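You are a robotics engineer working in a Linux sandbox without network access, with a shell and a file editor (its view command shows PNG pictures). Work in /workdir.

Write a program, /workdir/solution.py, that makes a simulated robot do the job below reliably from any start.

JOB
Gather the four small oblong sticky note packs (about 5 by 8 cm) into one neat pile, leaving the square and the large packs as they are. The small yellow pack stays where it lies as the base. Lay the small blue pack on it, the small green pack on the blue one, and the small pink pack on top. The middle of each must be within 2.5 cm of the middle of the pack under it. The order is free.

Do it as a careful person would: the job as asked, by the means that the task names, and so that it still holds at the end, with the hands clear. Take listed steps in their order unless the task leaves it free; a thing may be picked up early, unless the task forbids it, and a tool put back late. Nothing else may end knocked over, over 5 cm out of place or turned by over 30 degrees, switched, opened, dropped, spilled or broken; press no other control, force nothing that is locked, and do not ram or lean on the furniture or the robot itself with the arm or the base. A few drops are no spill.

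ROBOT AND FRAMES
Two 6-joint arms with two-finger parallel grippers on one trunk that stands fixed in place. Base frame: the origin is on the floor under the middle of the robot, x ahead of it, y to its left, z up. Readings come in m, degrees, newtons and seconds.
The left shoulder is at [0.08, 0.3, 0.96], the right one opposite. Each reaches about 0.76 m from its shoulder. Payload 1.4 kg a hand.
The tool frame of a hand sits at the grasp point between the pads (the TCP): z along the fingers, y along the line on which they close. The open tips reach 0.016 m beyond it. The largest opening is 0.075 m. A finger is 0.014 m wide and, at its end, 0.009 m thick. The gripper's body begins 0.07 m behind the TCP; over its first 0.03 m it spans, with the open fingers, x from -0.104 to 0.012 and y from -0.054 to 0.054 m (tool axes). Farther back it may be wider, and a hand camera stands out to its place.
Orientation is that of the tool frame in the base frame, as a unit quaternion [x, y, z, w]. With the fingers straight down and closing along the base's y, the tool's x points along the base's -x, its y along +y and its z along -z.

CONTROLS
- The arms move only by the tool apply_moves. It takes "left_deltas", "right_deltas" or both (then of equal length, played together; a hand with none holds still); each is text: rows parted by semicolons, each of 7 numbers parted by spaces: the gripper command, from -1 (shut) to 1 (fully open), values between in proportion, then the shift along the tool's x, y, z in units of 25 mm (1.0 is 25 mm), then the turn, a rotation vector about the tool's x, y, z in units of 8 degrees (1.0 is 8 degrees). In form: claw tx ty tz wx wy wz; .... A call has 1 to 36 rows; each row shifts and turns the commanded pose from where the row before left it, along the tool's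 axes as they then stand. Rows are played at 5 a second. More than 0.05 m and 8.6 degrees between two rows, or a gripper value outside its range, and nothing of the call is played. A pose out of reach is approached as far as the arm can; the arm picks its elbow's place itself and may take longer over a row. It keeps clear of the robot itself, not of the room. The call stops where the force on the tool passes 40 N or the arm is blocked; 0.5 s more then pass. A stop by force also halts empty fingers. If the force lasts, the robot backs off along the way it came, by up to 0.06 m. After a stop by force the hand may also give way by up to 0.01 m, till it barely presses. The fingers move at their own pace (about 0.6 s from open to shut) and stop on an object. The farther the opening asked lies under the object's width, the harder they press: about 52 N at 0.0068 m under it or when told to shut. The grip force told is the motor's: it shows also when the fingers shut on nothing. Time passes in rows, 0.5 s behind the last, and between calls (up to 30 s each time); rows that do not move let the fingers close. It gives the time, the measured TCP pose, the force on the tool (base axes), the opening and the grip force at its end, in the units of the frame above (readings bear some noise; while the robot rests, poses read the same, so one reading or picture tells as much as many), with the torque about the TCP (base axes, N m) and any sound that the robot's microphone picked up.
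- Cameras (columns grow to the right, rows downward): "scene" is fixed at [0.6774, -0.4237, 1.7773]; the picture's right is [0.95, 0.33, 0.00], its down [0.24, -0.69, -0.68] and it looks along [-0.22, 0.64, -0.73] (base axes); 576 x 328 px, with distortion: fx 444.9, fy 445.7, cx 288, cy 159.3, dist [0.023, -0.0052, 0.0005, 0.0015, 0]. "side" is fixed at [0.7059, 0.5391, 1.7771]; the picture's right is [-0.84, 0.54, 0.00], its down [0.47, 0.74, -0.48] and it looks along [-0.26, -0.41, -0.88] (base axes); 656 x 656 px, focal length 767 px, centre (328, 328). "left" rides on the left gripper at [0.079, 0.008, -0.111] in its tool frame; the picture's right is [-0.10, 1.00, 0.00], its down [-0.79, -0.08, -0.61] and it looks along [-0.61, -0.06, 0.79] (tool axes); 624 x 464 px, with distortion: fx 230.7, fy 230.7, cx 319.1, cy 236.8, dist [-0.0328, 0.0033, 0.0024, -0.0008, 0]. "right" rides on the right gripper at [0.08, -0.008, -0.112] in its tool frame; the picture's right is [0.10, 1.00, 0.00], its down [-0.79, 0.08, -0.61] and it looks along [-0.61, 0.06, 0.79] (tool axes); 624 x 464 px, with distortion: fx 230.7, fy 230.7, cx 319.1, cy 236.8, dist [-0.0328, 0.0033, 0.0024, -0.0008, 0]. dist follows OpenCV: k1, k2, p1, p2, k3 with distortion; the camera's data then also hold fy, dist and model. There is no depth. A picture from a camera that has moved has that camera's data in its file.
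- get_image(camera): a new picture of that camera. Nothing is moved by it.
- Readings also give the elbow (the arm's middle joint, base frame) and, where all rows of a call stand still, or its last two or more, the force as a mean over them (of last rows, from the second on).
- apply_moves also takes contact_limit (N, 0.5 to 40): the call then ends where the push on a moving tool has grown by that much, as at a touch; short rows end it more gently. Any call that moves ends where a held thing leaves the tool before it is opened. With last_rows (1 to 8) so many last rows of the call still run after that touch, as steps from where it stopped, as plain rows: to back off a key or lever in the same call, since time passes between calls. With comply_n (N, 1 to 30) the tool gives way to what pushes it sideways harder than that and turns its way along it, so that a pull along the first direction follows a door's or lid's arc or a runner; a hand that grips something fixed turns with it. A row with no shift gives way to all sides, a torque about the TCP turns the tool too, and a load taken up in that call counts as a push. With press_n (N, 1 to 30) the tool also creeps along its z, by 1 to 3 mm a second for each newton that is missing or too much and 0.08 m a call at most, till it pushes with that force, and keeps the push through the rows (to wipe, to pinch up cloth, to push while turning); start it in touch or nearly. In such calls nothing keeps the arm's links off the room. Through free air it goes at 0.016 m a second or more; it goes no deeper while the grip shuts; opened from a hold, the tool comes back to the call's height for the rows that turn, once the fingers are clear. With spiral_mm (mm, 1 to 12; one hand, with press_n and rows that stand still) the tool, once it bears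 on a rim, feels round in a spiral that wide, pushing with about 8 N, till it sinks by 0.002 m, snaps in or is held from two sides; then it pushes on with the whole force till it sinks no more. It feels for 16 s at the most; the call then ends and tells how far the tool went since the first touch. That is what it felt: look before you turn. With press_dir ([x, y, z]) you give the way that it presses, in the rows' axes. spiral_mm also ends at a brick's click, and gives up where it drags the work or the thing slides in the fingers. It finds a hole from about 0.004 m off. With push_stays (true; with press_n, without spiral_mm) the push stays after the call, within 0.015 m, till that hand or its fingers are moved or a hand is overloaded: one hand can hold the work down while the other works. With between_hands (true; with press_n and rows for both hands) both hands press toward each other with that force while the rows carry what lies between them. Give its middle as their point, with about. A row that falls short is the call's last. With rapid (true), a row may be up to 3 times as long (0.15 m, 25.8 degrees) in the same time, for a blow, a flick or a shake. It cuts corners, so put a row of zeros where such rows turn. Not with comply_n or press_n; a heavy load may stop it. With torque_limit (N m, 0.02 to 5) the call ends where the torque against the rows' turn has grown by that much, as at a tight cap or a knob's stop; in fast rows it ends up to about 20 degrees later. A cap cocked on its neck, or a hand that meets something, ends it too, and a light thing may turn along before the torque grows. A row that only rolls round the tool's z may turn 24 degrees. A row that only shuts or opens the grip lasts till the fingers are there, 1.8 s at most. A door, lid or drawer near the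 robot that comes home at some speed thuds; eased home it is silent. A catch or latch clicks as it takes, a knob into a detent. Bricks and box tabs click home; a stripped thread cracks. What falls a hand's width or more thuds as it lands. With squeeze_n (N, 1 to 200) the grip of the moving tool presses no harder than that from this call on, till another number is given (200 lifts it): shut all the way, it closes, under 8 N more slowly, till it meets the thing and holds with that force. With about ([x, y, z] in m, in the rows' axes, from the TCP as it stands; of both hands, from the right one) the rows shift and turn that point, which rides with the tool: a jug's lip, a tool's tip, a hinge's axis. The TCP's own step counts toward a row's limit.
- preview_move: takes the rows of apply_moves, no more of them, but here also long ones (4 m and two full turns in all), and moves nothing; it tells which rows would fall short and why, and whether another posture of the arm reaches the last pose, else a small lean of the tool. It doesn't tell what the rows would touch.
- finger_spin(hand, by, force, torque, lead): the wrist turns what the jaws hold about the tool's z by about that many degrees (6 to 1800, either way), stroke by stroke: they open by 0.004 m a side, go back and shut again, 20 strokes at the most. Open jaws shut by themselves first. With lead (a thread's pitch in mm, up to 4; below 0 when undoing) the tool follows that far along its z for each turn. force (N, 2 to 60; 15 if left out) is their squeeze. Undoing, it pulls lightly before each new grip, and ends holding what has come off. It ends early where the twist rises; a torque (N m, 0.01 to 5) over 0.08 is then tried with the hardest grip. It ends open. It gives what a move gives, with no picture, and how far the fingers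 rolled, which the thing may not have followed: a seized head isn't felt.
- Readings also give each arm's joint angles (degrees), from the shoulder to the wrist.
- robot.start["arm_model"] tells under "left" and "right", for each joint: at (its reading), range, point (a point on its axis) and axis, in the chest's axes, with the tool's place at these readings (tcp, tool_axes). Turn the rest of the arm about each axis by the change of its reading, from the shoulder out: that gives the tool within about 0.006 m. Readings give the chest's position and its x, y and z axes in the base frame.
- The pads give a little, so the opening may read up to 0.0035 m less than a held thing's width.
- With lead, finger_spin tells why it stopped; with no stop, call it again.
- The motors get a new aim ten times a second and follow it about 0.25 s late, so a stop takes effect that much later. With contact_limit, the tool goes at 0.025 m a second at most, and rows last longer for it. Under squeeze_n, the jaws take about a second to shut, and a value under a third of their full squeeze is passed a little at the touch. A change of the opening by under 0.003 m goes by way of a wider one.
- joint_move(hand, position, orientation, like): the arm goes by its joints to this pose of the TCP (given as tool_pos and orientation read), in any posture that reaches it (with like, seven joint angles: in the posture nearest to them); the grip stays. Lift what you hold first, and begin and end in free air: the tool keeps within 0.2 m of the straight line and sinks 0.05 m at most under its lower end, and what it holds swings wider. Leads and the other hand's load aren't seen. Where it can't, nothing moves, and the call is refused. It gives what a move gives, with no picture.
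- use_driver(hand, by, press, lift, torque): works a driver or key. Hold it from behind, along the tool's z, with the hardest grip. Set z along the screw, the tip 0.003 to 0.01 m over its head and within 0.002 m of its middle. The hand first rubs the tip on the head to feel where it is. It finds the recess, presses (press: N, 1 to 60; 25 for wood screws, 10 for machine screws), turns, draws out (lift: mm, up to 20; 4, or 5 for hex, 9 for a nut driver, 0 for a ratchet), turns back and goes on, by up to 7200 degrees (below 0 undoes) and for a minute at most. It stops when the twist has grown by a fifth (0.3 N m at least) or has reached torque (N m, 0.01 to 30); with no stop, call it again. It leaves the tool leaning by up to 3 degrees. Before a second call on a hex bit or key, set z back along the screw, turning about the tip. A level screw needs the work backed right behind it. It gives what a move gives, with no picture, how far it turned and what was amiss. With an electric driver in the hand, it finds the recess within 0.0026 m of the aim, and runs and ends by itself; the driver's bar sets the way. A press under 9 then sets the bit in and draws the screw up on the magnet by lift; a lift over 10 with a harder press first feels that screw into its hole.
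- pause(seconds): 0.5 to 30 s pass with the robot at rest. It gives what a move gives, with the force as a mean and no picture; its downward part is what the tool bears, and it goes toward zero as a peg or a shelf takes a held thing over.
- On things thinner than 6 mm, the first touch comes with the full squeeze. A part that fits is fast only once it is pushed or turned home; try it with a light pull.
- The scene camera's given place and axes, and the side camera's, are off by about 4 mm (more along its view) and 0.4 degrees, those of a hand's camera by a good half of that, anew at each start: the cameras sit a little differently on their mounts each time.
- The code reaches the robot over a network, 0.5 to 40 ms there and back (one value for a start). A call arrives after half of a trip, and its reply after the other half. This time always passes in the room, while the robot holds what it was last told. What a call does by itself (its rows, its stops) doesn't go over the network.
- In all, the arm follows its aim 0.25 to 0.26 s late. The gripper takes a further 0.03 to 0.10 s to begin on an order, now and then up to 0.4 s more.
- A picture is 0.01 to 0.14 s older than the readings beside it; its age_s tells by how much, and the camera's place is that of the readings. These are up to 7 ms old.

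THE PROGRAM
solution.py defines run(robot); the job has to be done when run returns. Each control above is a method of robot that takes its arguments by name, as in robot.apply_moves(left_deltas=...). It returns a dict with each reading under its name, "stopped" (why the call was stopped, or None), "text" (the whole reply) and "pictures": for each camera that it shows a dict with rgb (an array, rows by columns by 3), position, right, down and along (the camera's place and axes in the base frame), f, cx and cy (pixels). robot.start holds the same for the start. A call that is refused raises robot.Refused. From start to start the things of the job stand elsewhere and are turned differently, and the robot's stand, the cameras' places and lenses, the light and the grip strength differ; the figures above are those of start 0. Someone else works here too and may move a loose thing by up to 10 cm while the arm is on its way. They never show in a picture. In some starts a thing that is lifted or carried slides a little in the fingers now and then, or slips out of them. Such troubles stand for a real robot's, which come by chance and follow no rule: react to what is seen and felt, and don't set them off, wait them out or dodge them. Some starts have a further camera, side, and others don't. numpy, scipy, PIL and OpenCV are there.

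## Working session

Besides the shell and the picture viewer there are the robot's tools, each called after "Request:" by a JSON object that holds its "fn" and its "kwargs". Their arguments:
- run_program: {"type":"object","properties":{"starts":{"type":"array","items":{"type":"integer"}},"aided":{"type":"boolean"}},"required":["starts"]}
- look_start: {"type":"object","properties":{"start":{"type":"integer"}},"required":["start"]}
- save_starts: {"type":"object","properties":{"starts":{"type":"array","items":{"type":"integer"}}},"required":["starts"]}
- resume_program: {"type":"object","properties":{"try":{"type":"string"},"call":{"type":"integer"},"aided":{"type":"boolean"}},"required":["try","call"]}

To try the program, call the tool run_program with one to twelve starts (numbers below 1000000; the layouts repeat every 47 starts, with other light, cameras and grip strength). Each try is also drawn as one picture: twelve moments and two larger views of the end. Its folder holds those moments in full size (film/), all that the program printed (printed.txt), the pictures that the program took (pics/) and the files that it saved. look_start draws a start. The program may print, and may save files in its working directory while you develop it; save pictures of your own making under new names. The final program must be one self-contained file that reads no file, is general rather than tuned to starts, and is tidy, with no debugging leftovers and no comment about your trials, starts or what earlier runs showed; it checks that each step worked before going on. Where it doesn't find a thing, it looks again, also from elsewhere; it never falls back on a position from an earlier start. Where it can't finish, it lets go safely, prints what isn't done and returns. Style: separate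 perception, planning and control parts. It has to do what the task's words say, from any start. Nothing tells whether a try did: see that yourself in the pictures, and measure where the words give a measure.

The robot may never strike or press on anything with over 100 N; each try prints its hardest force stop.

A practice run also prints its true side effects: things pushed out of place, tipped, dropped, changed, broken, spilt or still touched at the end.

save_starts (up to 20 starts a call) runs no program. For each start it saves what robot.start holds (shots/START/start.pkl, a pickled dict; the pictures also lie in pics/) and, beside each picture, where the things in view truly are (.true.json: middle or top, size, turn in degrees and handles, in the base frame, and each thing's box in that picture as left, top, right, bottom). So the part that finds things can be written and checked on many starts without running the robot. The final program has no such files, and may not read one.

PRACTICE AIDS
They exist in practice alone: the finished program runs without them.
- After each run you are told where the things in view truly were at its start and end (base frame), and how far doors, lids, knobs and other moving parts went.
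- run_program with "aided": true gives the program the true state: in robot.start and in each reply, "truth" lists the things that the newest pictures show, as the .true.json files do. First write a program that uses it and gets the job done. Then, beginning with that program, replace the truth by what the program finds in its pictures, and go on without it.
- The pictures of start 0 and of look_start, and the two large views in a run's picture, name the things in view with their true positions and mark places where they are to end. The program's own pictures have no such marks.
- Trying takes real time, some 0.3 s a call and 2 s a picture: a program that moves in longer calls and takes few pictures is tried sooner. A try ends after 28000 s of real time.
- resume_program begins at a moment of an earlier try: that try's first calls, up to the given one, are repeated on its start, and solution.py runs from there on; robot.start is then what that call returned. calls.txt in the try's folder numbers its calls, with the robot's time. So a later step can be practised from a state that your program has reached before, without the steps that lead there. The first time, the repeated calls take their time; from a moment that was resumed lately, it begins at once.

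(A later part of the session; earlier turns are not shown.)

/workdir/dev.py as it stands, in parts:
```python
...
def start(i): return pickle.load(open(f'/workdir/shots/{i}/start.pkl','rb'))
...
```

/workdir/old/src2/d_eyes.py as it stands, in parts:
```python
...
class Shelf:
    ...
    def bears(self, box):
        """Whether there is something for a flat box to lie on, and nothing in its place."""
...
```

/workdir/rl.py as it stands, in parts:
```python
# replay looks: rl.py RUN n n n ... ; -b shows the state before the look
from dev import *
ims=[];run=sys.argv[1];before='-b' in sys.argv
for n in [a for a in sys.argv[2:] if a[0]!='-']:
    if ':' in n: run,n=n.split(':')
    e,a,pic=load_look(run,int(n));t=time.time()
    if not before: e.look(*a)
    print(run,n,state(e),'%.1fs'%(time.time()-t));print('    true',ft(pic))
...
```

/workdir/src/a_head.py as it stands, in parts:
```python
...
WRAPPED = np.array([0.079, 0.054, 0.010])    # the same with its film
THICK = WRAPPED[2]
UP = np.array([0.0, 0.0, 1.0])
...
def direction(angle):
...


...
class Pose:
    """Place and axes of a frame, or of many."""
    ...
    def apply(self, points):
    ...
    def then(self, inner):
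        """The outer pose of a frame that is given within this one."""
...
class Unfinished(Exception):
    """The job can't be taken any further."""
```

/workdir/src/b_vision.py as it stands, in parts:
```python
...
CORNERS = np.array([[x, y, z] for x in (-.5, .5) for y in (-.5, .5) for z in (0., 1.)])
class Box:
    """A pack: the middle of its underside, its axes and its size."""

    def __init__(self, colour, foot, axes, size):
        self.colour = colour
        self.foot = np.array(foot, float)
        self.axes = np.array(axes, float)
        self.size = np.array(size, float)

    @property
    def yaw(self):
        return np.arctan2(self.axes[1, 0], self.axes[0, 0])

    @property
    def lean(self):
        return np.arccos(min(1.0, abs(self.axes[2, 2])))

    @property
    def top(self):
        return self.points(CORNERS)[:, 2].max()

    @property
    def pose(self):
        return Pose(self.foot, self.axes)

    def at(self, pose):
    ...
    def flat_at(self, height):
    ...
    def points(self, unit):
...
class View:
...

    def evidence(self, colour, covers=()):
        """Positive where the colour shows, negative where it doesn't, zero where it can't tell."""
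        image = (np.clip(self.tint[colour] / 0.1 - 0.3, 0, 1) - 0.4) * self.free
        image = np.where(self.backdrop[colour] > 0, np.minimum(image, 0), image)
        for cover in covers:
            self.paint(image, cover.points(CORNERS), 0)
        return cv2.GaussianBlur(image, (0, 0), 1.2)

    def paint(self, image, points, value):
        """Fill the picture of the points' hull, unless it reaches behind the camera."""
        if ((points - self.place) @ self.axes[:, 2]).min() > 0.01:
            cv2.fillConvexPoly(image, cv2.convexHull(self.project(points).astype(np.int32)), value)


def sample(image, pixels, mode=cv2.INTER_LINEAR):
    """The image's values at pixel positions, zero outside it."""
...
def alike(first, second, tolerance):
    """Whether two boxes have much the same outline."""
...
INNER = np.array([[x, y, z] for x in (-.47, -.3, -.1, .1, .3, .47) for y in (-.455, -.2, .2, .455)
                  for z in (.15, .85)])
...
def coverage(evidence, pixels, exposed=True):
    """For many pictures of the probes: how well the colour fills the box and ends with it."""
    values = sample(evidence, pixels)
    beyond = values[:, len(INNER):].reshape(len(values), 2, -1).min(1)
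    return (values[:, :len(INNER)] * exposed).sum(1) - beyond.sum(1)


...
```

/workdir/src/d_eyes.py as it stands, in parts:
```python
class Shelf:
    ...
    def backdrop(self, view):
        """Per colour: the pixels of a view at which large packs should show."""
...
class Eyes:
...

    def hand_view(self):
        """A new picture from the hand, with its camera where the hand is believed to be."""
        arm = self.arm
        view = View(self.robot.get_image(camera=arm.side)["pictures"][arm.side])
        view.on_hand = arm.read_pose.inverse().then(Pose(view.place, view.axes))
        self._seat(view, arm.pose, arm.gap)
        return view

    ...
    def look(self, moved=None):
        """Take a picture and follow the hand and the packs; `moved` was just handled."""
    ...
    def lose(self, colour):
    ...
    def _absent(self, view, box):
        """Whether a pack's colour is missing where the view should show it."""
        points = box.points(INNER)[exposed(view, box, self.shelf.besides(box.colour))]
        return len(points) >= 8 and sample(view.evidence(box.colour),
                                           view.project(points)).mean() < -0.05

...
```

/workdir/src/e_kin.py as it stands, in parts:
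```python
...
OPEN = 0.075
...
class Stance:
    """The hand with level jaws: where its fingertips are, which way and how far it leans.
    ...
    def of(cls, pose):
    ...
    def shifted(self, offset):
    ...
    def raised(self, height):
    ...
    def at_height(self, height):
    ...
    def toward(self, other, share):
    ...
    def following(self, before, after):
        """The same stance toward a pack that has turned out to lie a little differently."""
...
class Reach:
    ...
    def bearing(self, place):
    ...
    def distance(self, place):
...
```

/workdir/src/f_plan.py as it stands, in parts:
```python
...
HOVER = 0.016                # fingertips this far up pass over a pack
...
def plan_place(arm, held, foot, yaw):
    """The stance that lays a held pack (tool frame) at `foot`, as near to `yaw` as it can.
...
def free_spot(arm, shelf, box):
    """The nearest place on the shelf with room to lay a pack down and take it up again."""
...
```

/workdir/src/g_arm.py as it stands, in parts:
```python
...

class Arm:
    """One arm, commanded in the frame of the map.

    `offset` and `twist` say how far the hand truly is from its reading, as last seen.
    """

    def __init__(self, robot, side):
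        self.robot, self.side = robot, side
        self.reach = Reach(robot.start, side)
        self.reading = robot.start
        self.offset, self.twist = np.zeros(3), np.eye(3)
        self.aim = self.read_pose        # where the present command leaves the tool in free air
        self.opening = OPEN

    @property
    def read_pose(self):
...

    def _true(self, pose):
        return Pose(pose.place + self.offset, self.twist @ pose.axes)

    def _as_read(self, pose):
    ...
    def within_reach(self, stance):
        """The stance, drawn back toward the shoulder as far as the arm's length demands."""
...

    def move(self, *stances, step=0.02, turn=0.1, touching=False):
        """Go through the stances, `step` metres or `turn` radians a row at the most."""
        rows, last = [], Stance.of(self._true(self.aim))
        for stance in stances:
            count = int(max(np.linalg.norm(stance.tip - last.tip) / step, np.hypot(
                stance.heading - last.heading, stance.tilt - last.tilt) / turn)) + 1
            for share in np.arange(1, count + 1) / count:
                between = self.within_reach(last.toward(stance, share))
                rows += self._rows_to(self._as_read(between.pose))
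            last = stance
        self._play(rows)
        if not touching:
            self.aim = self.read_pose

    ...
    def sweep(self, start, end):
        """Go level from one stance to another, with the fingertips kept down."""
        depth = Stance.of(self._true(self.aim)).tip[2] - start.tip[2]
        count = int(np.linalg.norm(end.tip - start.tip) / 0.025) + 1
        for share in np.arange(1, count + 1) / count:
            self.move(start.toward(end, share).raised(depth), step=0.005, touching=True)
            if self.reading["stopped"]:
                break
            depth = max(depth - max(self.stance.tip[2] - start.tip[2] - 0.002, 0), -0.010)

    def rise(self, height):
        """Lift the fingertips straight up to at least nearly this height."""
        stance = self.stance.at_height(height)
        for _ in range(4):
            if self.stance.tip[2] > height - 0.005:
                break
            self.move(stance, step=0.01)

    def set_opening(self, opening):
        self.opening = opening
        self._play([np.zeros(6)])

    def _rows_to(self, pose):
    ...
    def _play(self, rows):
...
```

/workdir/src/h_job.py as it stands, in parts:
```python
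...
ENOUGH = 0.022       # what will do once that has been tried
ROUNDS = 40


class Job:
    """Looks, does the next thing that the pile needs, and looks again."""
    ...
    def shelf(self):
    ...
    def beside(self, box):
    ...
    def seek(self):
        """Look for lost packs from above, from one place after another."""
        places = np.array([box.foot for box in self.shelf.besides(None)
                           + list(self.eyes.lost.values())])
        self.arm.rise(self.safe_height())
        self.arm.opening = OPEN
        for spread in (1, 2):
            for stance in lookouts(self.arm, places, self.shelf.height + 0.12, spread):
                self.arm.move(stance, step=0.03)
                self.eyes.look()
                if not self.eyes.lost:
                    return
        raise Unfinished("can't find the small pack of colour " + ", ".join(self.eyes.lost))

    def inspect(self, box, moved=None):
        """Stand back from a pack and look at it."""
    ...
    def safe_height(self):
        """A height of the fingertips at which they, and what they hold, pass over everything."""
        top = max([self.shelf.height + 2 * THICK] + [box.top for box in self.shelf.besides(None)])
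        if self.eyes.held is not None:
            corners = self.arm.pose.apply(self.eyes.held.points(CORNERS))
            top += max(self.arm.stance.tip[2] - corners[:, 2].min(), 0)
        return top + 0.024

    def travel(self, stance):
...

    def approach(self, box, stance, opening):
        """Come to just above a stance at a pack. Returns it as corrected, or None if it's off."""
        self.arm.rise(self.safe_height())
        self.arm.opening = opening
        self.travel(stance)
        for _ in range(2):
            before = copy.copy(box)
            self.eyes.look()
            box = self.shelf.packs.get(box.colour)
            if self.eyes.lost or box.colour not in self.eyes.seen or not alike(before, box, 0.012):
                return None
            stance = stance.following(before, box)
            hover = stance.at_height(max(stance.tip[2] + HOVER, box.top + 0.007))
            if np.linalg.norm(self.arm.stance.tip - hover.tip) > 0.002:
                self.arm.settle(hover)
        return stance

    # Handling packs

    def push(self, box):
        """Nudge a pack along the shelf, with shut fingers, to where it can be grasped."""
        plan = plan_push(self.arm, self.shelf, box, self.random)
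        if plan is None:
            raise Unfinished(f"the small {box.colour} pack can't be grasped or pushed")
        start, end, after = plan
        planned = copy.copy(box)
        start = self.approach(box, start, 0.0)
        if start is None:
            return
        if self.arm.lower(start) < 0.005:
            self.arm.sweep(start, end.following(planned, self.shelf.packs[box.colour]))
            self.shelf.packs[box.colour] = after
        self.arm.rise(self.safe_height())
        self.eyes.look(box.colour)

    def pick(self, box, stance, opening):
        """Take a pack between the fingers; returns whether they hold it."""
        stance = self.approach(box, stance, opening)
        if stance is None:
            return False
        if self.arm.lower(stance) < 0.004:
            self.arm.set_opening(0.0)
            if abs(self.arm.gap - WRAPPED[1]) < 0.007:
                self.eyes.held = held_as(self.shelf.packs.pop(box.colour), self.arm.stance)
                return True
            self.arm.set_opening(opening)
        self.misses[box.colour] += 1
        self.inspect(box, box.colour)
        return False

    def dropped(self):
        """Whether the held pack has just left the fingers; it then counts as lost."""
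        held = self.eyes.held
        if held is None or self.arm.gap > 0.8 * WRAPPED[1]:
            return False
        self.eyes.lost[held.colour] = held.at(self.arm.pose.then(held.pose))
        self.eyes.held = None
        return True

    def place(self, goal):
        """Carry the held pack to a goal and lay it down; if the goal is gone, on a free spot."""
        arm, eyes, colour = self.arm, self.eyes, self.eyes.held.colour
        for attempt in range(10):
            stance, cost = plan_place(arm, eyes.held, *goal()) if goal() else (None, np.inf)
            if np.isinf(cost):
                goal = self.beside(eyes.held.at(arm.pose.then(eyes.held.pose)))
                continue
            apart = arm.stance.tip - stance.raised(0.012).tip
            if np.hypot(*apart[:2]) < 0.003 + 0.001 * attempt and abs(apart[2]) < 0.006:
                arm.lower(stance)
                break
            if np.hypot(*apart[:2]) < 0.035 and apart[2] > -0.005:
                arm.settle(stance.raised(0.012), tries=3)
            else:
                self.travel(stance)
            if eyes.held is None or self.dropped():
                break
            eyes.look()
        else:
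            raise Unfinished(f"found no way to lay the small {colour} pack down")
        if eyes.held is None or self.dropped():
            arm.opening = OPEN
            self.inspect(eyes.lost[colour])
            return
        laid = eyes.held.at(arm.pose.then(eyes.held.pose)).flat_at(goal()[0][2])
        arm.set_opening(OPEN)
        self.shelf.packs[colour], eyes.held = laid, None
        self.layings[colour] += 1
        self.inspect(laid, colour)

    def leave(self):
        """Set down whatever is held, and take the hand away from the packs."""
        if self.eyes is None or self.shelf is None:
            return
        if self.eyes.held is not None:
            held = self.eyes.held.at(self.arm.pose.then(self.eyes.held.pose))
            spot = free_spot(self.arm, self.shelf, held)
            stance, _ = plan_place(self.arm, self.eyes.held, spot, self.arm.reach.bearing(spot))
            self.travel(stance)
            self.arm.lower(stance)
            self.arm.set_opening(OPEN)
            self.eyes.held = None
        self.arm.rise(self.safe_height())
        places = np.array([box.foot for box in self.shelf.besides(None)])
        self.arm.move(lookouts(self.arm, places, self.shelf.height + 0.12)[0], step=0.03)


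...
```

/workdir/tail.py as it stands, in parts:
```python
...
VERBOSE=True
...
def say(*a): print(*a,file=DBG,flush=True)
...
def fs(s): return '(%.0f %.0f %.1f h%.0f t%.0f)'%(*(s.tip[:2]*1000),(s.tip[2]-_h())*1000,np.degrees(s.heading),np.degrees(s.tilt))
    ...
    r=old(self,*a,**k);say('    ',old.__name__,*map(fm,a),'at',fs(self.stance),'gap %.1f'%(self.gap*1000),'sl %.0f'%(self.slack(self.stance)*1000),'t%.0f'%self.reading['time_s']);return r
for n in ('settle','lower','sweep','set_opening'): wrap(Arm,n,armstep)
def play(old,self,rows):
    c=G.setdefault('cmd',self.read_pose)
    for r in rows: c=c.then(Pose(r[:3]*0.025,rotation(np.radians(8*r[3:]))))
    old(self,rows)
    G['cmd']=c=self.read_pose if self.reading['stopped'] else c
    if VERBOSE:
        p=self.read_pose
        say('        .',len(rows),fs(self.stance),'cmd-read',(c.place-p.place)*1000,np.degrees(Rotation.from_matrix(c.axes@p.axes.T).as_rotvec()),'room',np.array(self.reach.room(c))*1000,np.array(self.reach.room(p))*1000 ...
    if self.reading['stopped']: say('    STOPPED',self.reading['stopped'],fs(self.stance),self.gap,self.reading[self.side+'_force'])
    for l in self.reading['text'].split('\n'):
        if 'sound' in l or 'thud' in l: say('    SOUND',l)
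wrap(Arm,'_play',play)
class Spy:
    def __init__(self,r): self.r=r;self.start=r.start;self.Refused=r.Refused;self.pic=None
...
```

View /workdir/m.png

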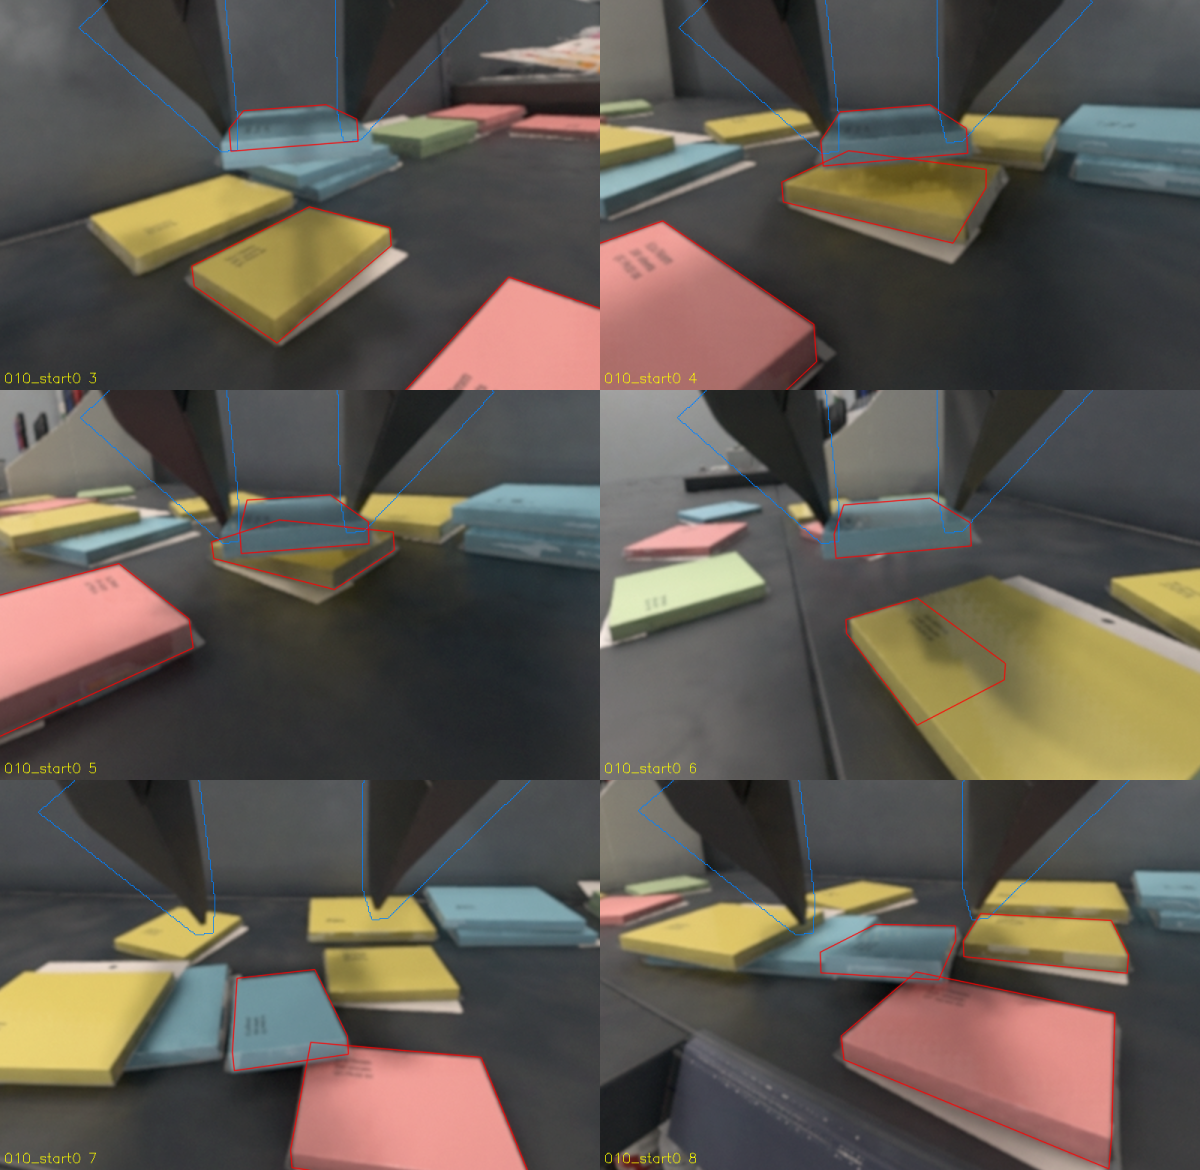

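```bash
cd /workdir && python - <<'E'
s=open('src/b_vision.py').read()
a=s.index('    def evidence(self');b=s.index('    def paint(self')
s=s[:a]+'''    def evidence(self, colour, covers=()):
        """Two images: how far a pixel speaks for lying within a pack, and for lying beside it."""
        shown = (np.clip(self.tint[colour] / 0.1 - 0.3, 0, 1) - 0.4) * self.free
        for cover in covers:
            self.paint(shown, cover.points(CORNERS), 0)
        explained = np.maximum(shown, 0) * self.backdrop[colour]
        return [cv2.GaussianBlur(image, (0, 0), 1.2)
                for image in (shown - 0.25 * explained, explained - shown)]

'''+s[b:]
s=s.replace('''    values = sample(evidence, pixels)
    beyond = values[:, len(INNER):].reshape(len(values), 2, -1).min(1)
    return (values[:, :len(INNER)] * exposed).sum(1) - beyond.sum(1)
''','''    within, beside = map(sample, evidence, np.split(pixels, [len(INNER)], axis=1))
    return (within * exposed).sum(1) + beside.reshape(len(pixels), 2, -1).max(1).sum(1)
''')
open('src/b_vision.py','w').write(s)
s=open('src/d_eyes.py').read()
s=s.replace("sample(view.evidence(box.colour),\n","sample(view.evidence(box.colour)[0],\n")
open('src/d_eyes.py','w').write(s)

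s=open('src/g_arm.py').read()
s=s.replace('''class Arm:
''','''SAG = 0.005          # the soft arm hangs about this far under its command
LAG = 0.022          # and its friction keeps it no farther than this from there
TOUCH = np.radians(1.0)      # the wrist gives way by this much when the fingertips bear


class Arm:
''')
s=s.replace("""        self.aim = self.read_pose        # where the present command leaves the tool in free air
        self.opening = OPEN
""","""        self.opening = OPEN
        self._take_up()
""")
s=s.replace('''    def _true(self, pose):''','''    @property
    def strain(self):
        """How far the wrist is bent up from its command; the long links' lag is taken out."""
        read = self.read_pose
        turn = Rotation.from_matrix(self.aim.axes @ read.axes.T).as_rotvec()
        lag = (self.aim.place[2] - read.place[2]) / (0.8 * self.reach.distance(read.place))
        return (turn + lag * direction(self.reach.bearing(read.place) + np.pi / 2)) @ read.axes[:, 1]

    def _true(self, pose):''')
a=s.index('    def move(self');b=s.index('    def set_opening(')
s=s[:a]+'''    def move(self, *stances, step=0.02, turn=0.1):
        """Go through the stances, `step` metres or `turn` radians a row at the most.

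        Returns whether the way was gone to its end.
        """
        rows, last = [], Stance.of(self._true(self.aim))
        for stance in stances:
            count = int(max(np.linalg.norm(stance.tip - last.tip) / step, np.hypot(
                stance.heading - last.heading, stance.tilt - last.tilt) / turn)) + 1
            for share in np.arange(1, count + 1) / count:
                between = self.within_reach(last.toward(stance, share))
                rows += self._rows_to(self._as_read(between.pose))
            last = stance
        return self._play(rows)

    def lower(self, stance, beyond=0.0):
        """Feel the way down to a stance, or `beyond` under it, and stop where the hand bears.

        Returns by how much the fingertips stay above the stance.
        """
        command, ease = stance.raised(0.011), self.strain
        going = self.move(stance.raised(HOVER), command, step=0.008)
        for _ in range(12):
            error, ease = stance.tip - self.stance.tip, min(ease, self.strain)
            if not going or self.strain > ease + TOUCH or error[2] > beyond - 0.001:
                break
            command = command.shifted([*error[:2] / 2, max(error[2] - beyond, -0.004)])
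            going = self.move(command)
        return self.stance.tip[2] - stance.tip[2]

    def sweep(self, start, end):
        """Go level from one stance to another, with the fingertips kept as low as they are."""
        floor, strain = self.stance.tip[2], self.strain
        height = Stance.of(self._true(self.aim)).tip[2]
        length = np.linalg.norm(end.tip - start.tip)
        for gone in [*np.arange(0.005, length - 0.003, 0.012), length]:
            if not self.move(start.toward(end, gone / length).at_height(height), step=0.005):
                break
            if self.strain > strain + TOUCH:
                height += 0.003
            elif self.strain < strain - TOUCH / 2:
                height -= np.clip(self.stance.tip[2] - floor, 0, 0.008)

    def rise(self, height):
        """Lift the fingertips straight up to at least nearly this height."""
        command = self.stance.at_height(height)
        for _ in range(4):
            lack = height - self.stance.tip[2]
            if lack < 0.008:
                break
            self.move(command, step=0.01)
            command = command.raised(0.006)

'''+s[b:]
s=s.replace('''            if self.reading["stopped"]:
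                self.aim = self.read_pose
                break
''','''            if self.reading["stopped"]:
                self._take_up()
                return False
        place = self.read_pose.place
        self.aim = Pose(np.clip(self.aim.place, place - LAG, place + LAG), self.aim.axes)
        return True

    def _take_up(self):
        """Begin from the measured pose; `aim` is where the command should leave the tool."""
        self.aim = Pose(self.read_pose.place - SAG * UP, self.read_pose.axes)
''')
open('src/g_arm.py','w').write(s)

s=open('src/h_job.py').read()
a=s.index('    def approach(self');b=s.index('    # Handling packs')
s=s[:a]+'''    def approach(self, box, stance, opening):
        """Come to above a stance at a pack. Returns it as corrected, or None if it's off."""
        arm, eyes = self.arm, self.eyes
        arm.rise(self.safe_height())
        arm.opening = opening
        self.travel(stance)
        planned = copy.copy(box)
        for attempt in range(3):
            eyes.look()
            if box.colour not in eyes.seen:
                eyes.lose(box.colour)
            if eyes.lost or not alike(planned, self.shelf.packs[box.colour], 0.012):
                return None
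            corrected = stance.following(planned, self.shelf.packs[box.colour])
            hover = arm.within_reach(corrected.at_height(box.top + 0.018))
            if attempt and np.hypot(*(arm.stance.tip - hover.tip)[:2]) < 0.007:
                break
            arm.move(hover, step=0.01)
        return corrected

'''+s[b:]
s=s.replace("if self.arm.lower(start) < 0.005:","if self.arm.lower(start, FEELING) < 0.007:")
s=s.replace("""        if self.arm.lower(stance) < 0.004:
""","""        on_shelf = stance.tip[2] < self.shelf.height + THICK * 0.8
        if self.arm.lower(stance, FEELING if on_shelf else -0.002) < 0.007:
""")
s=s.replace("ROUNDS = 40\n","ROUNDS = 40\nFEELING = 0.008      # the shelf is felt for down to this far under where it is seen\nDROP = 0.003         # a pack is let go this far above its place\n")
a=s.index('    def place(self');b=s.index('    def leave(self')
s=s[:a]+'''    def place(self, goal):
        """Carry the held pack to a goal and lay it down; if the goal is gone, on a free spot."""
        arm, eyes, colour = self.arm, self.eyes, self.eyes.held.colour
        heading = None
        for attempt in range(8):
            foot, yaw = goal() or self.beside(eyes.carried)()
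            stance, cost = plan_place(arm, eyes.held, foot, yaw if heading is None else heading)
            if np.isinf(cost):
                goal, heading = self.beside(eyes.carried), None
                continue
            hover = arm.within_reach(stance.at_height(self.safe_height()))
            if heading is not None and np.hypot(*(arm.stance.tip - hover.tip)[:2]) < 0.012:
                arm.lower(stance.raised(DROP))
                break
            heading = stance.heading
            self.travel(stance)
            if not self.holding():
                break
            eyes.look()
        else:
            raise Unfinished(f"found no way to lay the small {colour} pack down")
        if self.holding():
            laid = eyes.carried.flat_at(foot[2])
            arm.set_opening(OPEN)
            self.shelf.packs[colour], eyes.held = laid, None
            self.layings[colour] += 1
            self.inspect(laid, colour)
        else:
            arm.rise(self.safe_height())
            arm.opening = OPEN
            self.inspect(eyes.lost[colour])

'''+s[b:]
a=s.index('    def dropped(self');b=s.index('    def place(self')
s=s[:a]+'''    def holding(self):
        """Whether a pack is between the fingers; one that has slipped out counts as lost."""
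        eyes = self.eyes
        if eyes.held is not None and self.arm.gap < 0.8 * WRAPPED[1]:
            eyes.lost[eyes.held.colour], eyes.held = eyes.carried, None
        return eyes.held is not None

'''+s[b:]
s=s.replace("""        self.arm.rise(self.safe_height())
        if not self.dropped():
            self.arm.move(stance.at_height(self.safe_height()))
""","""        loaded = self.holding()
        self.arm.rise(self.safe_height())
        if self.holding() == loaded:
            self.arm.move(stance.at_height(self.safe_height()))
""")
s=s.replace("""            corners = self.arm.pose.apply(self.eyes.held.points(CORNERS))
            top += max(self.arm.stance.tip[2] - corners[:, 2].min(), 0)
""","""            top += max(self.arm.stance.tip[2] - self.eyes.carried.points(CORNERS)[:, 2].min(), 0)
""")
s=s.replace("""        if self.eyes.held is not None:
            held = self.eyes.held.at(self.arm.pose.then(self.eyes.held.pose))
            spot = free_spot(self.arm, self.shelf, held)
""","""        if self.holding():
            spot = free_spot(self.arm, self.shelf, self.eyes.carried)
""")
open('src/h_job.py','w').write(s)
s=open('src/d_eyes.py').read()
s=s.replace('''    def hand_view(self):''','''    @property
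    def carried(self):
        """The held pack, in the map."""
        return self.held.at(self.arm.pose.then(self.held.pose))

    def hand_view(self):''')
open('src/d_eyes.py','w').write(s)
s=open('tail.py').read()
s=s.replace("('settle','lower','sweep','set_opening')","('lower','sweep','set_opening')")
a=s.index('def play(');b=s.index("    if self.reading['stopped']: say")
s=s[:a]+'''def play(old,self,rows):
    r=old(self,rows)
    if VERBOSE: say('        .',len(rows),fs(self.stance),'aim-read',(self.aim.place-self.read_pose.place)*1000,'strain %.2f'%np.degrees(self.strain),'F',np.array(self.reading[self.side+'_force']))
'''+s[b:]
s=s.replace("say('    SOUND',l)\n","say('    SOUND',l)\n    return r\n")
open('tail.py','w').write(s)
E
python rl.py 010_start0 3 5 7 8 010_start1:14; ./build.sh
```

```text
010_start0 3 tip [648. 383.  58.] y[648 385 0 y-82 l0] g[548 111 0 y-79 l0] p[548 388 0 y90 l0] held b[649 382 57 y-34 l3] 1.1s
    true b[647 379 57 y-35 l2] y[642 382 0 y-82 l0] g[546 113 0 y-79 l0] p[544 385 0 y-90 l0]
010_start0 5 tip [634. 371.  19.] y[649 385 0 y-82 l0]? g[548 111 0 y-80 l0]? p[549 388 0 y90 l0] held b[650 387 14 y54 l3] 1.4s
    true b[633 372 19 y53 l2] y[642 382 0 y-82 l0] g[546 113 0 y-79 l0] p[544 385 0 y-90 l0]
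010_start0 7 tip [577. 434.  72.] g[548 111 0 y-80 l0]? p[547 389 0 y89 l0] b[594 445 5 y18 l9] LOST ['yellow'] 1.9s
    true b[591 441 7 y18 l10] y[642 382 0 y-82 l0] g[546 113 0 y-79 l0] p[544 385 0 y-90 l0]
010_start0 8 tip [570. 435.  35.] g[548 111 0 y-80 l0]? p[547 389 0 y89 l0] y[646 386 0 y-82 l0] b[590 446 8 y17 l10] 0.6s
    true b[591 441 7 y18 l10] y[642 382 0 y-82 l0] g[546 113 0 y-79 l0] p[544 385 0 y-90 l0]
010_start1 14 tip [621. 327.  60.] y[685 337 0 y73 l0] p[596 333 0 y-89 l0] b[676 330 10 y31 l0]? g[665 323 20 y24 l0] 3.0s
    true b[676 331 10 y31 l0] y[688 336 0 y72 l0] g[669 327 20 y23 l0] p[594 335 0 y-90 l0]
```

Request:
{"fn": "run_program", "kwargs": {"starts": [0,1], "aided": true}}

```text
start 0: the program ran to its end; ended at 125 s after 70 calls; force stops 0; side effects: none; picture: runs/013_start0/film.png
truly, at the start (base frame, m): small sticky note pack middle [0.531, 0.244, 0.925], turned 0.0 degrees; small sticky note pack middle [0.642, 0.382, 0.925], turned -82.0 degrees; small sticky note pack middle [0.546, 0.113, 0.925], turned -79.0 degrees; small sticky note pack middle [0.544, 0.385, 0.925], turned -90.0 degrees; bottle cap middle [0.545, 0.301, 0.826], turned -91.0 degrees; bottle cap middle [0.545, 0.238, 0.826], turned -89.0 degrees; bottle cap middle [0.545, 0.365, 0.826], turned -87.0 degrees; bottle cap middle [0.545, 0.174, 0.826], turned -94.0 degrees; bottle cap middle [0.597, 0.258, 0.826], turned -90.0 degrees; rice wine bottle middle [0.545, 0.301, 0.731], turned -91.0 degrees; bottle cap middle [0.597, 0.193, 0.826], turned -86.0 degrees; rice wine bottle middle [0.545, 0.238, 0.731], turned -89.0 degrees; rice wine bottle middle [0.545, 0.365, 0.731], turned -87.0 degrees; bottle cap middle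 [0.545, 0.111, 0.826], turned -85.0 degrees; rice wine bottle middle [0.545, 0.174, 0.731], turned -94.0 degrees; rice wine bottle middle [0.597, 0.258, 0.731], turned -90.0 degrees
truly, at the end (base frame, m): small sticky note pack middle [0.637, 0.377, 0.935], turned 52.0 degrees; small sticky note pack middle [0.642, 0.382, 0.925], turned -82.0 degrees; small sticky note pack middle [0.633, 0.377, 0.945], turned 49.0 degrees; small sticky note pack middle [0.544, 0.385, 0.925], turned -90.0 degrees; bottle cap middle [0.545, 0.301, 0.826], turned -91.0 degrees; extra large sticky note pack middle [0.585, 0.536, 0.925], turned -73.0 degrees; large sticky note pack middle [0.577, 0.56, 0.935], turned -82.0 degrees; bottle cap middle [0.545, 0.238, 0.826], turned -89.0 degrees; bottle cap middle [0.597, 0.258, 0.826], turned -90.0 degrees; face mask pouch middle [0.593, -0.296, 1.001], turned -98.0 degrees; large sticky note pack middle [0.737, 0.394, 0.925], turned -84.0 degrees; bottle cap middle [0.545, 0.174, 0.826], turned -94.0 degrees; large sticky note pack middle [0.743, 0.279, 0.935], turned -90.0 degrees; bottle cap middle [0.597, 0.193, 0.826], turned -86.0 degrees; face mask pouch middle [0.586, -0.188, 1.003], turned -94.0 degrees; large sticky note pack middle [0.738, 0.272, 0.925], turned -85.0 degrees
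Not finished (can't find the small pack of colour blue). Not on the pile: blue, green, pink.

start 1: the program ran to its end; ended at 159 s after 110 calls; force stops 0; side effects: none; picture: runs/013_start1/film.png
truly, at the start (base frame, m): small sticky note pack middle [0.652, 0.181, 0.925], turned -96.0 degrees; small sticky note pack middle [0.687, 0.336, 0.925], turned 72.0 degrees; small sticky note pack middle [0.579, -0.01, 0.925], turned -179.0 degrees; small sticky note pack middle [0.594, 0.335, 0.925], turned -90.0 degrees; bottle cap middle [0.595, 0.315, 0.826], turned -87.0 degrees; bottle cap middle [0.595, 0.251, 0.826], turned -91.0 degrees; bottle cap middle [0.595, 0.188, 0.826], turned -89.0 degrees; face mask pouch middle [0.636, -0.238, 1.003], turned -94.0 degrees; rice wine bottle middle [0.595, 0.315, 0.731], turned -87.0 degrees; face mask pouch middle [0.643, -0.346, 1.001], turned -98.0 degrees; rice wine bottle middle [0.595, 0.251, 0.731], turned -91.0 degrees; bottle cap middle [0.595, 0.124, 0.826], turned -94.0 degrees; bottle cap middle [0.647, 0.208, 0.826], turned -90.0 degrees; rice wine bottle middle [0.595, 0.188, 0.731], turned -89.0 degrees; bottle cap middle [0.647, 0.143, 0.826], turned -86.0 degrees; extra large sticky note pack middle [0.635, 0.486, 0.925], turned -73.0 degrees
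truly, at the end (base frame, m): small sticky note pack middle [0.685, 0.34, 0.935], turned 36.0 degrees; small sticky note pack middle [0.69, 0.336, 0.925], turned 72.0 degrees; small sticky note pack middle [0.689, 0.34, 0.945], turned -148.0 degrees; small sticky note pack middle [0.687, 0.339, 0.956], turned -155.0 degrees; extra large sticky note pack middle [0.635, 0.486, 0.925], turned -73.0 degrees; large sticky note pack middle [0.627, 0.51, 0.935], turned -82.0 degrees; bottle cap middle [0.595, 0.251, 0.826], turned -91.0 degrees; face mask pouch middle [0.636, -0.238, 1.003], turned -94.0 degrees; face mask pouch middle [0.643, -0.346, 1.001], turned -98.0 degrees; bottle cap middle [0.595, 0.188, 0.826], turned -89.0 degrees; bottle cap middle [0.647, 0.208, 0.826], turned -90.0 degrees; large sticky note pack middle [0.787, 0.344, 0.925], turned -84.0 degrees; square sticky note pack middle [0.741, 0.5, 0.925], turned -105.0 degrees; bottle cap middle [0.595, 0.124, 0.826], turned -94.0 degrees; large sticky note pack middle [0.793, 0.229, 0.935], turned -90.0 degrees; large sticky note pack middle [0.788, 0.222, 0.925], turned -85.0 degrees
The four small packs are piled: yellow, blue, green, pink.
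```

```bash
cd /workdir && d=$(ls -dt runs/*_start1|head -1); grep -v '^       true' $d/dbg.txt | cut -c1-170 | head -110
```

```text
start b[652 181 0 y84 l0] y[687 336 0 y72 l0] g[579 -10 0 y1 l0] p[594 335 0 y-90 l0]
== survey
        . 11 (391 303 53.8 h-0 t-0) aim-read [ 0.4 -0.2 -1.9] strain -0.88 F [-2.4 -0.1 -1.8]
        . 6 (503 195 128.5 h-13 t29) aim-read [ 2.9 -1.  -6.6] strain -1.17 F [ 2.8 -0.7  2.4]
        . 3 (537 272 130.3 h-13 t29) aim-read [ 1.2 -0.1 -8.4] strain -0.83 F [-11.4   0.4  -6.7]
        . 6 (499 111 129.8 h-14 t30) aim-read [ 0.6 -0.7 -7.9] strain -0.67 F [-8.4  3.8 -5. ]
    chart 0.9319 mount [-3.6  0.6  2.1] ('0.9200', 'y[683 337 0 y72 l0] b[653 180 0 y84 l0] g[576 -12 0 y1 l0] p[596 335 0 y-90 l0]') 57.3s
   plan_grasp -> None 0.1s
== push b[653 180 0 y84 l0]
   plan_push -> ((700 202 0.0 h-9 t49) (645 217 0.0 h-9 t49) b[622 180 0 y-62 l0]) 2.2s
        . 12 (700 201 54.9 h-8 t49) aim-read [  0.5   0.7 -10.8] strain -0.91 F [-14.2   1.5  -4.2]
    look 1 at (702 203 52.9 h-9 t50) off [-0.5  1.1 -5.1] [-1.3  1.4 -0.7] y[683 337 0 y71 l0] b[653 179 0 y85 l0] g[576 -12 0 y1 l0]? p[596 335 0 y-90 l0]?   2.6s
        . 2 (700 202 24.5 h-8 t48) aim-read [-0.2  0.2  2.4] strain -0.52 F [ 9.9 -1.5  2.7]
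    look 2 at (700 204 23.1 h-9 t48) off [-1.   3.4 -6.6] [-1.6  1.2 -1.3] y[683 337 0 y73 l0] b[653 179 0 y84 l0] g[576 -12 0 y1 l0]? p[596 335 0 y-90 l0]?   1.8s
        . 3 (699 203 5.1 h-9 t48) aim-read [ 1.1 -1.5  5.7] strain -0.51 F [11.3 -1.8  1.1]
        . 1 (700 203 3.3 h-9 t48) aim-read [ 0.9 -2.   3.5] strain -0.51 F [ 7.6 -1.   0.9]
        . 1 (700 202 1.3 h-9 t48) aim-read [ 0.9 -1.7  1.5] strain -0.63 F [ 5.6 -0.2  0.7]
        . 1 (701 201 -0.6 h-9 t49) aim-read [ 0.1 -1.7 -0.5] strain -0.46 F [ 9.2 -0.9  1.7]
        . 1 (701 201 -0.6 h-9 t49) aim-read [-0.3 -1.8 -4.4] strain -0.55 F [ 7.9 -1.1  2.4]
        . 1 (702 201 -1.0 h-9 t49) aim-read [-1.4 -1.5 -8. ] strain -0.55 F [10.2 -1.   3.2]
        . 1 (702 201 -1.1 h-9 t50) aim-read [ -2.2  -1.4 -11.8] strain -0.52 F [ 7.6 -1.3  4.1]
        . 1 (702 201 -1.6 h-9 t50) aim-read [ -2.8  -1.2 -15.3] strain -0.52 F [-3.   1.   1.6]
        . 1 (703 201 -1.2 h-9 t51) aim-read [ -4.5  -1.  -19.6] strain -0.39 F [11.4 -1.1  5.1]
        . 1 (703 201 -1.7 h-9 t51) aim-read [ -5.7  -0.7 -22. ] strain -0.25 F [ 5.1 -1.1  5.3]
        . 1 (703 201 -1.8 h-9 t52) aim-read [ -6.9  -0.4 -22. ] strain 0.35 F [ 5.9 -1.5  5.7]
        . 1 (703 201 -2.1 h-9 t53) aim-read [ -8.1  -0.2 -22. ] strain 1.23 F [ 4.7 -0.6  6.9]
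     lower (701 201 0.0 h-9 t49) 0.0080 at (703 201 -2.1 h-9 t53) gap 0.1 sl 31 t56
        . 1 (703 202 -2.9 h-9 t53) aim-read [ -6.6   0.6 -21.2] strain 1.22 F [-7.9  0.9  3.7]
        . 3 (703 202 -2.1 h-9 t55) aim-read [-17.4   3.3 -21.6] strain 3.54 F [ 8.5 -1.2  4. ]
        . 3 (694 205 -1.6 h-9 t56) aim-read [-20.    3.9 -19. ] strain 4.42 F [ 5.6 -1.1  4. ]
        . 3 (682 208 -1.7 h-9 t55) aim-read [-19.1   4.7 -16. ] strain 4.12 F [ 8.2 -3.1  2. ]
        . 3 (668 211 -1.7 h-9 t54) aim-read [-17.    5.1 -13.1] strain 3.86 F [ 6.2 -2.2  1.6]
        . 1 (662 212 -1.6 h-9 t54) aim-read [-15.4   5.  -10.3] strain 3.78 F [ 7.7 -1.   1.4]
     sweep (701 201 0.0 h-9 t49) (646 217 0.0 h-9 t49) at (662 212 -1.6 h-9 t54) gap 0.1 sl 75 t62
        . 6 (660 212 23.8 h-9 t53) aim-read [ 1.7 -0.1 20.1] strain 1.49 F [-1.8 -0.3 -2.9]
        . 1 (662 212 31.8 h-9 t53) aim-read [ 0.4  0.  18.1] strain 1.44 F [-1.9  0.4 -1.8]
        . 1 (661 212 35.2 h-9 t53) aim-read [ 1.2  0.  20.7] strain 1.56 F [-0.6  0.  -2.3]
        . 1 (662 212 42.3 h-9 t53) aim-read [ 0.2 -0.4 19.6] strain 1.52 F [-0.7  0.  -2.9]
    look 3 blue at (662 211 42.4 h-9 t53) off [-1.2  1.8 -6.4] [-1.3  1.8 -1.1] y[683 337 0 y72 l0] g[576 -12 0 y1 l0]? p[596 334 0 y-90 l0] b[625 170 0 y-67 l0]   2.8s
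   plan_grasp -> ((621 177 1.5 h-65 t48) 0.0750) 0.1s
== pick b[625 170 0 y-67 l0] (621 177 1.5 h-65 t48) 0.0750
        . 10 (621 176 38.5 h-65 t48) aim-read [0.4 0.9 5.5] strain 0.59 F [ 2.  -0.7  0.8]
    look 4 at (620 175 43.1 h-64 t50) off [-2.2  0.3 -2. ] [-2.5  0.9 -0.8] y[683 337 0 y72 l0]? g[576 -12 0 y1 l0] p[596 334 0 y-90 l0]? b[624 170 0 y-67 l0]   2.1s
        . 3 (620 176 22.9 h-65 t48) aim-read [1.  1.2 4.1] strain 0.78 F [ 4.  -0.5  1. ]
    look 5 at (620 176 23.1 h-65 t49) off [-2.1  0.9 -1.9] [-2.7  0.7 -0.8] y[683 337 0 y72 l0]? g[576 -12 0 y1 l0] p[596 334 0 y-90 l0]? b[624 170 0 y-67 l0]   1.8s
        . 3 (620 176 -0.3 h-65 t48) aim-read [ 1.4  0.8 12.8] strain 0.90 F [ 9.  -0.3  1.9]
        . 1 (620 177 -1.0 h-65 t48) aim-read [1.8 0.6 9.5] strain 0.79 F [-3.2 -0.8  0.4]
        . 1 (622 176 -0.3 h-65 t48) aim-read [0.6 1.  4.9] strain 0.63 F [ 4.6 -0.1  3. ]
        . 1 (622 176 -1.7 h-65 t49) aim-read [0.2 1.3 2.3] strain 0.69 F [-3.8  0.6  0.6]
        . 1 (622 176 -1.8 h-65 t49) aim-read [-0.2  1.7 -1.6] strain 0.67 F [6.4 0.2 4.4]
        . 1 (622 176 -2.2 h-65 t49) aim-read [-0.7  2.2 -5.1] strain 0.65 F [2.  1.1 5.2]
        . 1 (622 175 -2.3 h-65 t50) aim-read [-1.   3.4 -8.9] strain 1.49 F [9.9 1.  6.9]
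        . 1 (623 175 -3.0 h-66 t51) aim-read [ -1.9   4.4 -12.1] strain 1.75 F [5.4 1.4 6.7]
     lower (621 177 1.5 h-65 t48) 0.0080 at (623 175 -3.0 h-66 t51) gap 74.4 sl 18 t78
        . 1 (622 175 -3.0 h-66 t51) aim-read [ -1.2   4.8 -12.1] strain 1.97 F [4.9 2.4 5.6]
     set_opening 0.0000 at (622 175 -3.0 h-66 t51) gap 52.9 sl 19 t80
== place .
        . 6 (621 177 36.3 h-65 t51) aim-read [ 1.  -2.6  7.7] strain 0.21 F [-14.6  -0.7  -4.2]
        . 18 (678 334 37.5 h37 t50) aim-read [ 1.1 -0.4  6.5] strain 0.52 F [-11.7   1.5  -3.2]
    look 6 at (681 336 32.5 h37 t50) off [ 1.   2.8 -6.9] [-1.5  1.2 -0.9] y[684 338 0 y72 l0] g[576 -12 0 y1 l0]? p[595 334 0 y90 l0]  held b[688 341 33 y36 l0] 1.8s
        . 3 (676 335 10.5 h37 t50) aim-read [-0.3 -2.1 13.5] strain 1.11 F [ 9.8 -0.7  2.4]
     lower (676 332 13.0 h37 t50) at (676 335 10.5 h37 t50) gap 52.8 sl 17 t88
        . 1 (676 335 10.1 h37 t50) aim-read [ 0.  -2.1 13.9] strain 1.13 F [ 4.2 -0.1 -0.2]
     set_opening 0.0750 at (676 335 10.1 h37 t50) gap 74.7 sl 17 t88
== inspect b[684 340 10 y37 l0] blue
        . 3 (674 337 37.5 h38 t50) aim-read [ 2.  -2.3  6.5] strain 1.06 F [-15.2   1.9  -5.4]
        . 7 (628 336 53.6 h4 t35) aim-read [-0.6  0.6 10.4] strain 1.29 F [ 6.7 -0.6  2.4]
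    look 7 blue at (625 333 56.3 h5 t36) off [-3.  -0.2 -4.3] [-1.8 -0.1  0. ] y[685 337 0 y72 l0] g[576 -12 0 y1 l0]? p[595 334 0 y-89 l0] b[685 339 10 y37 l0]   3.4s
   plan_grasp -> ((568 -12 1.5 h-1 t48) 0.0750) 0.1s
== pick g[576 -12 0 y1 l0] (568 -12 1.5 h-1 t48) 0.0750
        . 18 (567 -11 40.0 h-1 t48) aim-read [ 1.1 -1.1  3.9] strain 0.20 F [-6.3  6.9 -1.7]
    look 8 at (569 -7 35.1 h-3 t46) off [ 0.1  3.8 -9.1] [-1.   1.6 -1.4] y[685 337 0 y72 l0]? g[576 -12 0 y1 l0] p[595 334 0 y-89 l0]? b[685 339 10 y37 l0]?   2.1s
        . 2 (567 -10 6.8 h-1 t47) aim-read [ 0.9 -2.2 20.1] strain 0.81 F [ 7.9 -5.6  1.3]
    look 9 at (567 -9 5.9 h-2 t48) off [  0.5   4.4 -10. ] [-0.6  0.8 -1.9] y[685 337 0 y72 l0]? g[576 -12 0 y1 l0] p[595 334 0 y-89 l0]? b[685 339 10 y37 l0]?   1.6s
        . 3 (567 -10 1.9 h-1 t48) aim-read [ 0.4 -1.8 10.5] strain 0.77 F [ 4.  -3.6  1.5]
        . 1 (568 -10 -0.5 h-1 t48) aim-read [ 0.5 -2.4  8.9] strain 0.70 F [-1.4  1.5 -0.2]
        . 1 (568 -11 -0.6 h-1 t48) aim-read [ 0.4 -2.3  5.1] strain 0.55 F [ 5.6 -4.2  3.6]
        . 1 (569 -12 -0.8 h-1 t48) aim-read [-0.3 -2.   1.3] strain 0.56 F [ 6.5 -5.9  5.2]
        . 1 (569 -12 -1.0 h-1 t49) aim-read [-0.8 -1.7 -2.4] strain 0.64 F [ 3.9 -4.1  5.3]
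        . 1 (570 -12 -1.3 h-1 t49) aim-read [-1.9 -2.1 -6. ] strain 0.67 F [ 5.9 -5.8  4.2]
        . 1 (569 -12 -1.3 h-0 t50) aim-read [ -2.3  -1.9 -10. ] strain 0.77 F [ 3.4 -4.   6.2]
        . 1 (570 -12 -1.5 h-0 t50) aim-read [ -3.3  -2.1 -13.7] strain 0.74 F [ 2.  -2.1  6.5]
        . 1 (570 -12 -2.0 h-0 t51) aim-read [ -4.3  -2.  -17.1] strain 1.06 F [ 0.9 -1.9  6.7]
        . 1 (570 -12 -1.9 h-0 t51) aim-read [ -5.3  -2.2 -21.1] strain 1.15 F [ 0.7 -2.5  7.6]
        . 1 (570 -12 -2.4 h0 t52) aim-read [ -6.4  -2.  -22. ] strain 1.42 F [ 0.6 -3.2  8.8]
        . 1 (570 -12 -2.4 h1 t52) aim-read [ -7.3  -2.1 -22. ] strain 2.20 F [-1.6 -1.1  8.9]
     lower (568 -12 1.5 h-1 t48) 0.0080 at (570 -12 -2.4 h1 t52) gap 75.0 sl 44 t109
        . 1 (572 -13 -2.1 h1 t53) aim-read [ -9.2  -1.3 -22. ] strain 2.71 F [-1.9 -1.   6.4]
     set_opening 0.0000 at (572 -13 -2.1 h1 t53) gap 52.6 sl 44 t110
== place .
        . 7 (570 -10 22.6 h1 t52) aim-read [ 2.2 -2.5 21.3] strain 1.34 F [-8.2  7.9 -3.7]
        . 1 (570 -11 30.0 h1 t52) aim-read [ 2.  -1.9 19.9] strain 1.45 F [-4.3  4.8 -2.7]
        . 1 (570 -12 38.3 h1 t52) aim-read [ 2.2 -1.3 17.6] strain 1.31 F [-9.7  9.5 -3.1]
        . 19 (679 336 28.8 h32 t50) aim-read [ 2.9  0.2 15.3] strain 1.85 F [-12.    1.1  -3.8]
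    look 10 at (678 333 32.9 h32 t49) off [ 0.2  1.7 -5.8] [-2.   1.  -1.1] y[686 337 0 y72 l0] p[596 335 0 y-90 l0] b[683 340 10 y37 l0]  held g[686 337 33 y33 l2] 2.3s
        . 3 (681 335 21.4 h32 t51) aim-read [-3.  -0.4 13.7] strain 2.41 F [ 8.6 -1.3  3. ]
     lower (677 335 24.0 h32 t50) at (681 335 21.4 h32 t51) gap 52.6 sl 22 t120
        . 1 (678 335 17.2 h32 t50) aim-read [-1.  -0.3 17.8] strain 2.41 F [ 4.3 -0.3  0.7]
     set_opening 0.0750 at (678 335 17.2 h32 t50) gap 74.9 sl 24 t121
== inspect g[688 339 20 y32 l0] green
        . 2 (678 335 37.3 h32 t51) aim-read [ 0.8  0.  15.8] strain 2.00 F [-3.4  1.3 -0.7]
        . 1 (677 335 43.5 h32 t51) aim-read [ 1.5  0.3 15.6] strain 2.08 F [-8.2  1.4 -2. ]
        . 1 (677 334 50.3 h32 t51) aim-read [ 1.5  0.6 14.8] strain 2.11 F [-8.2  0.3 -3.1]
        . 6 (623 334 45.2 h4 t35) aim-read [-1.4  0.7 22. ] strain 2.52 F [ 1.2 -0.4 -0.1]
    look 11 green at (622 332 45.8 h4 t34) off [-0.8  0.3 -5.1] [-2.5  1.5 -0.5] y[684 337 0 y73 l0] p[595 334 0 y-90 l0] b[685 340 10 y36 l0] LOST ['green']  2.7s
== seek
        . 4 (518 328 104.7 h4 t29) aim-read [-2.8  0.  15.3] strain 2.50 F [ 7.1 -0.4  4.8]
    look 12 at (518 326 103.5 h4 t30) off [-1.  -1.7 -6.4] [-2.2  0.6 -0.3] y[684 337 0 y73 l0] p[595 335 0 y-90 l0] b[686 339 10 y36 l0] g[685 338 20 y32 l0]   3.9s
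   plan_grasp -> ((595 335 1.5 h68 t48) 0.0750) 0.1s
== pick p[595 335 0 y-90 l0] (595 335 1.5 h68 t48) 0.0750
```

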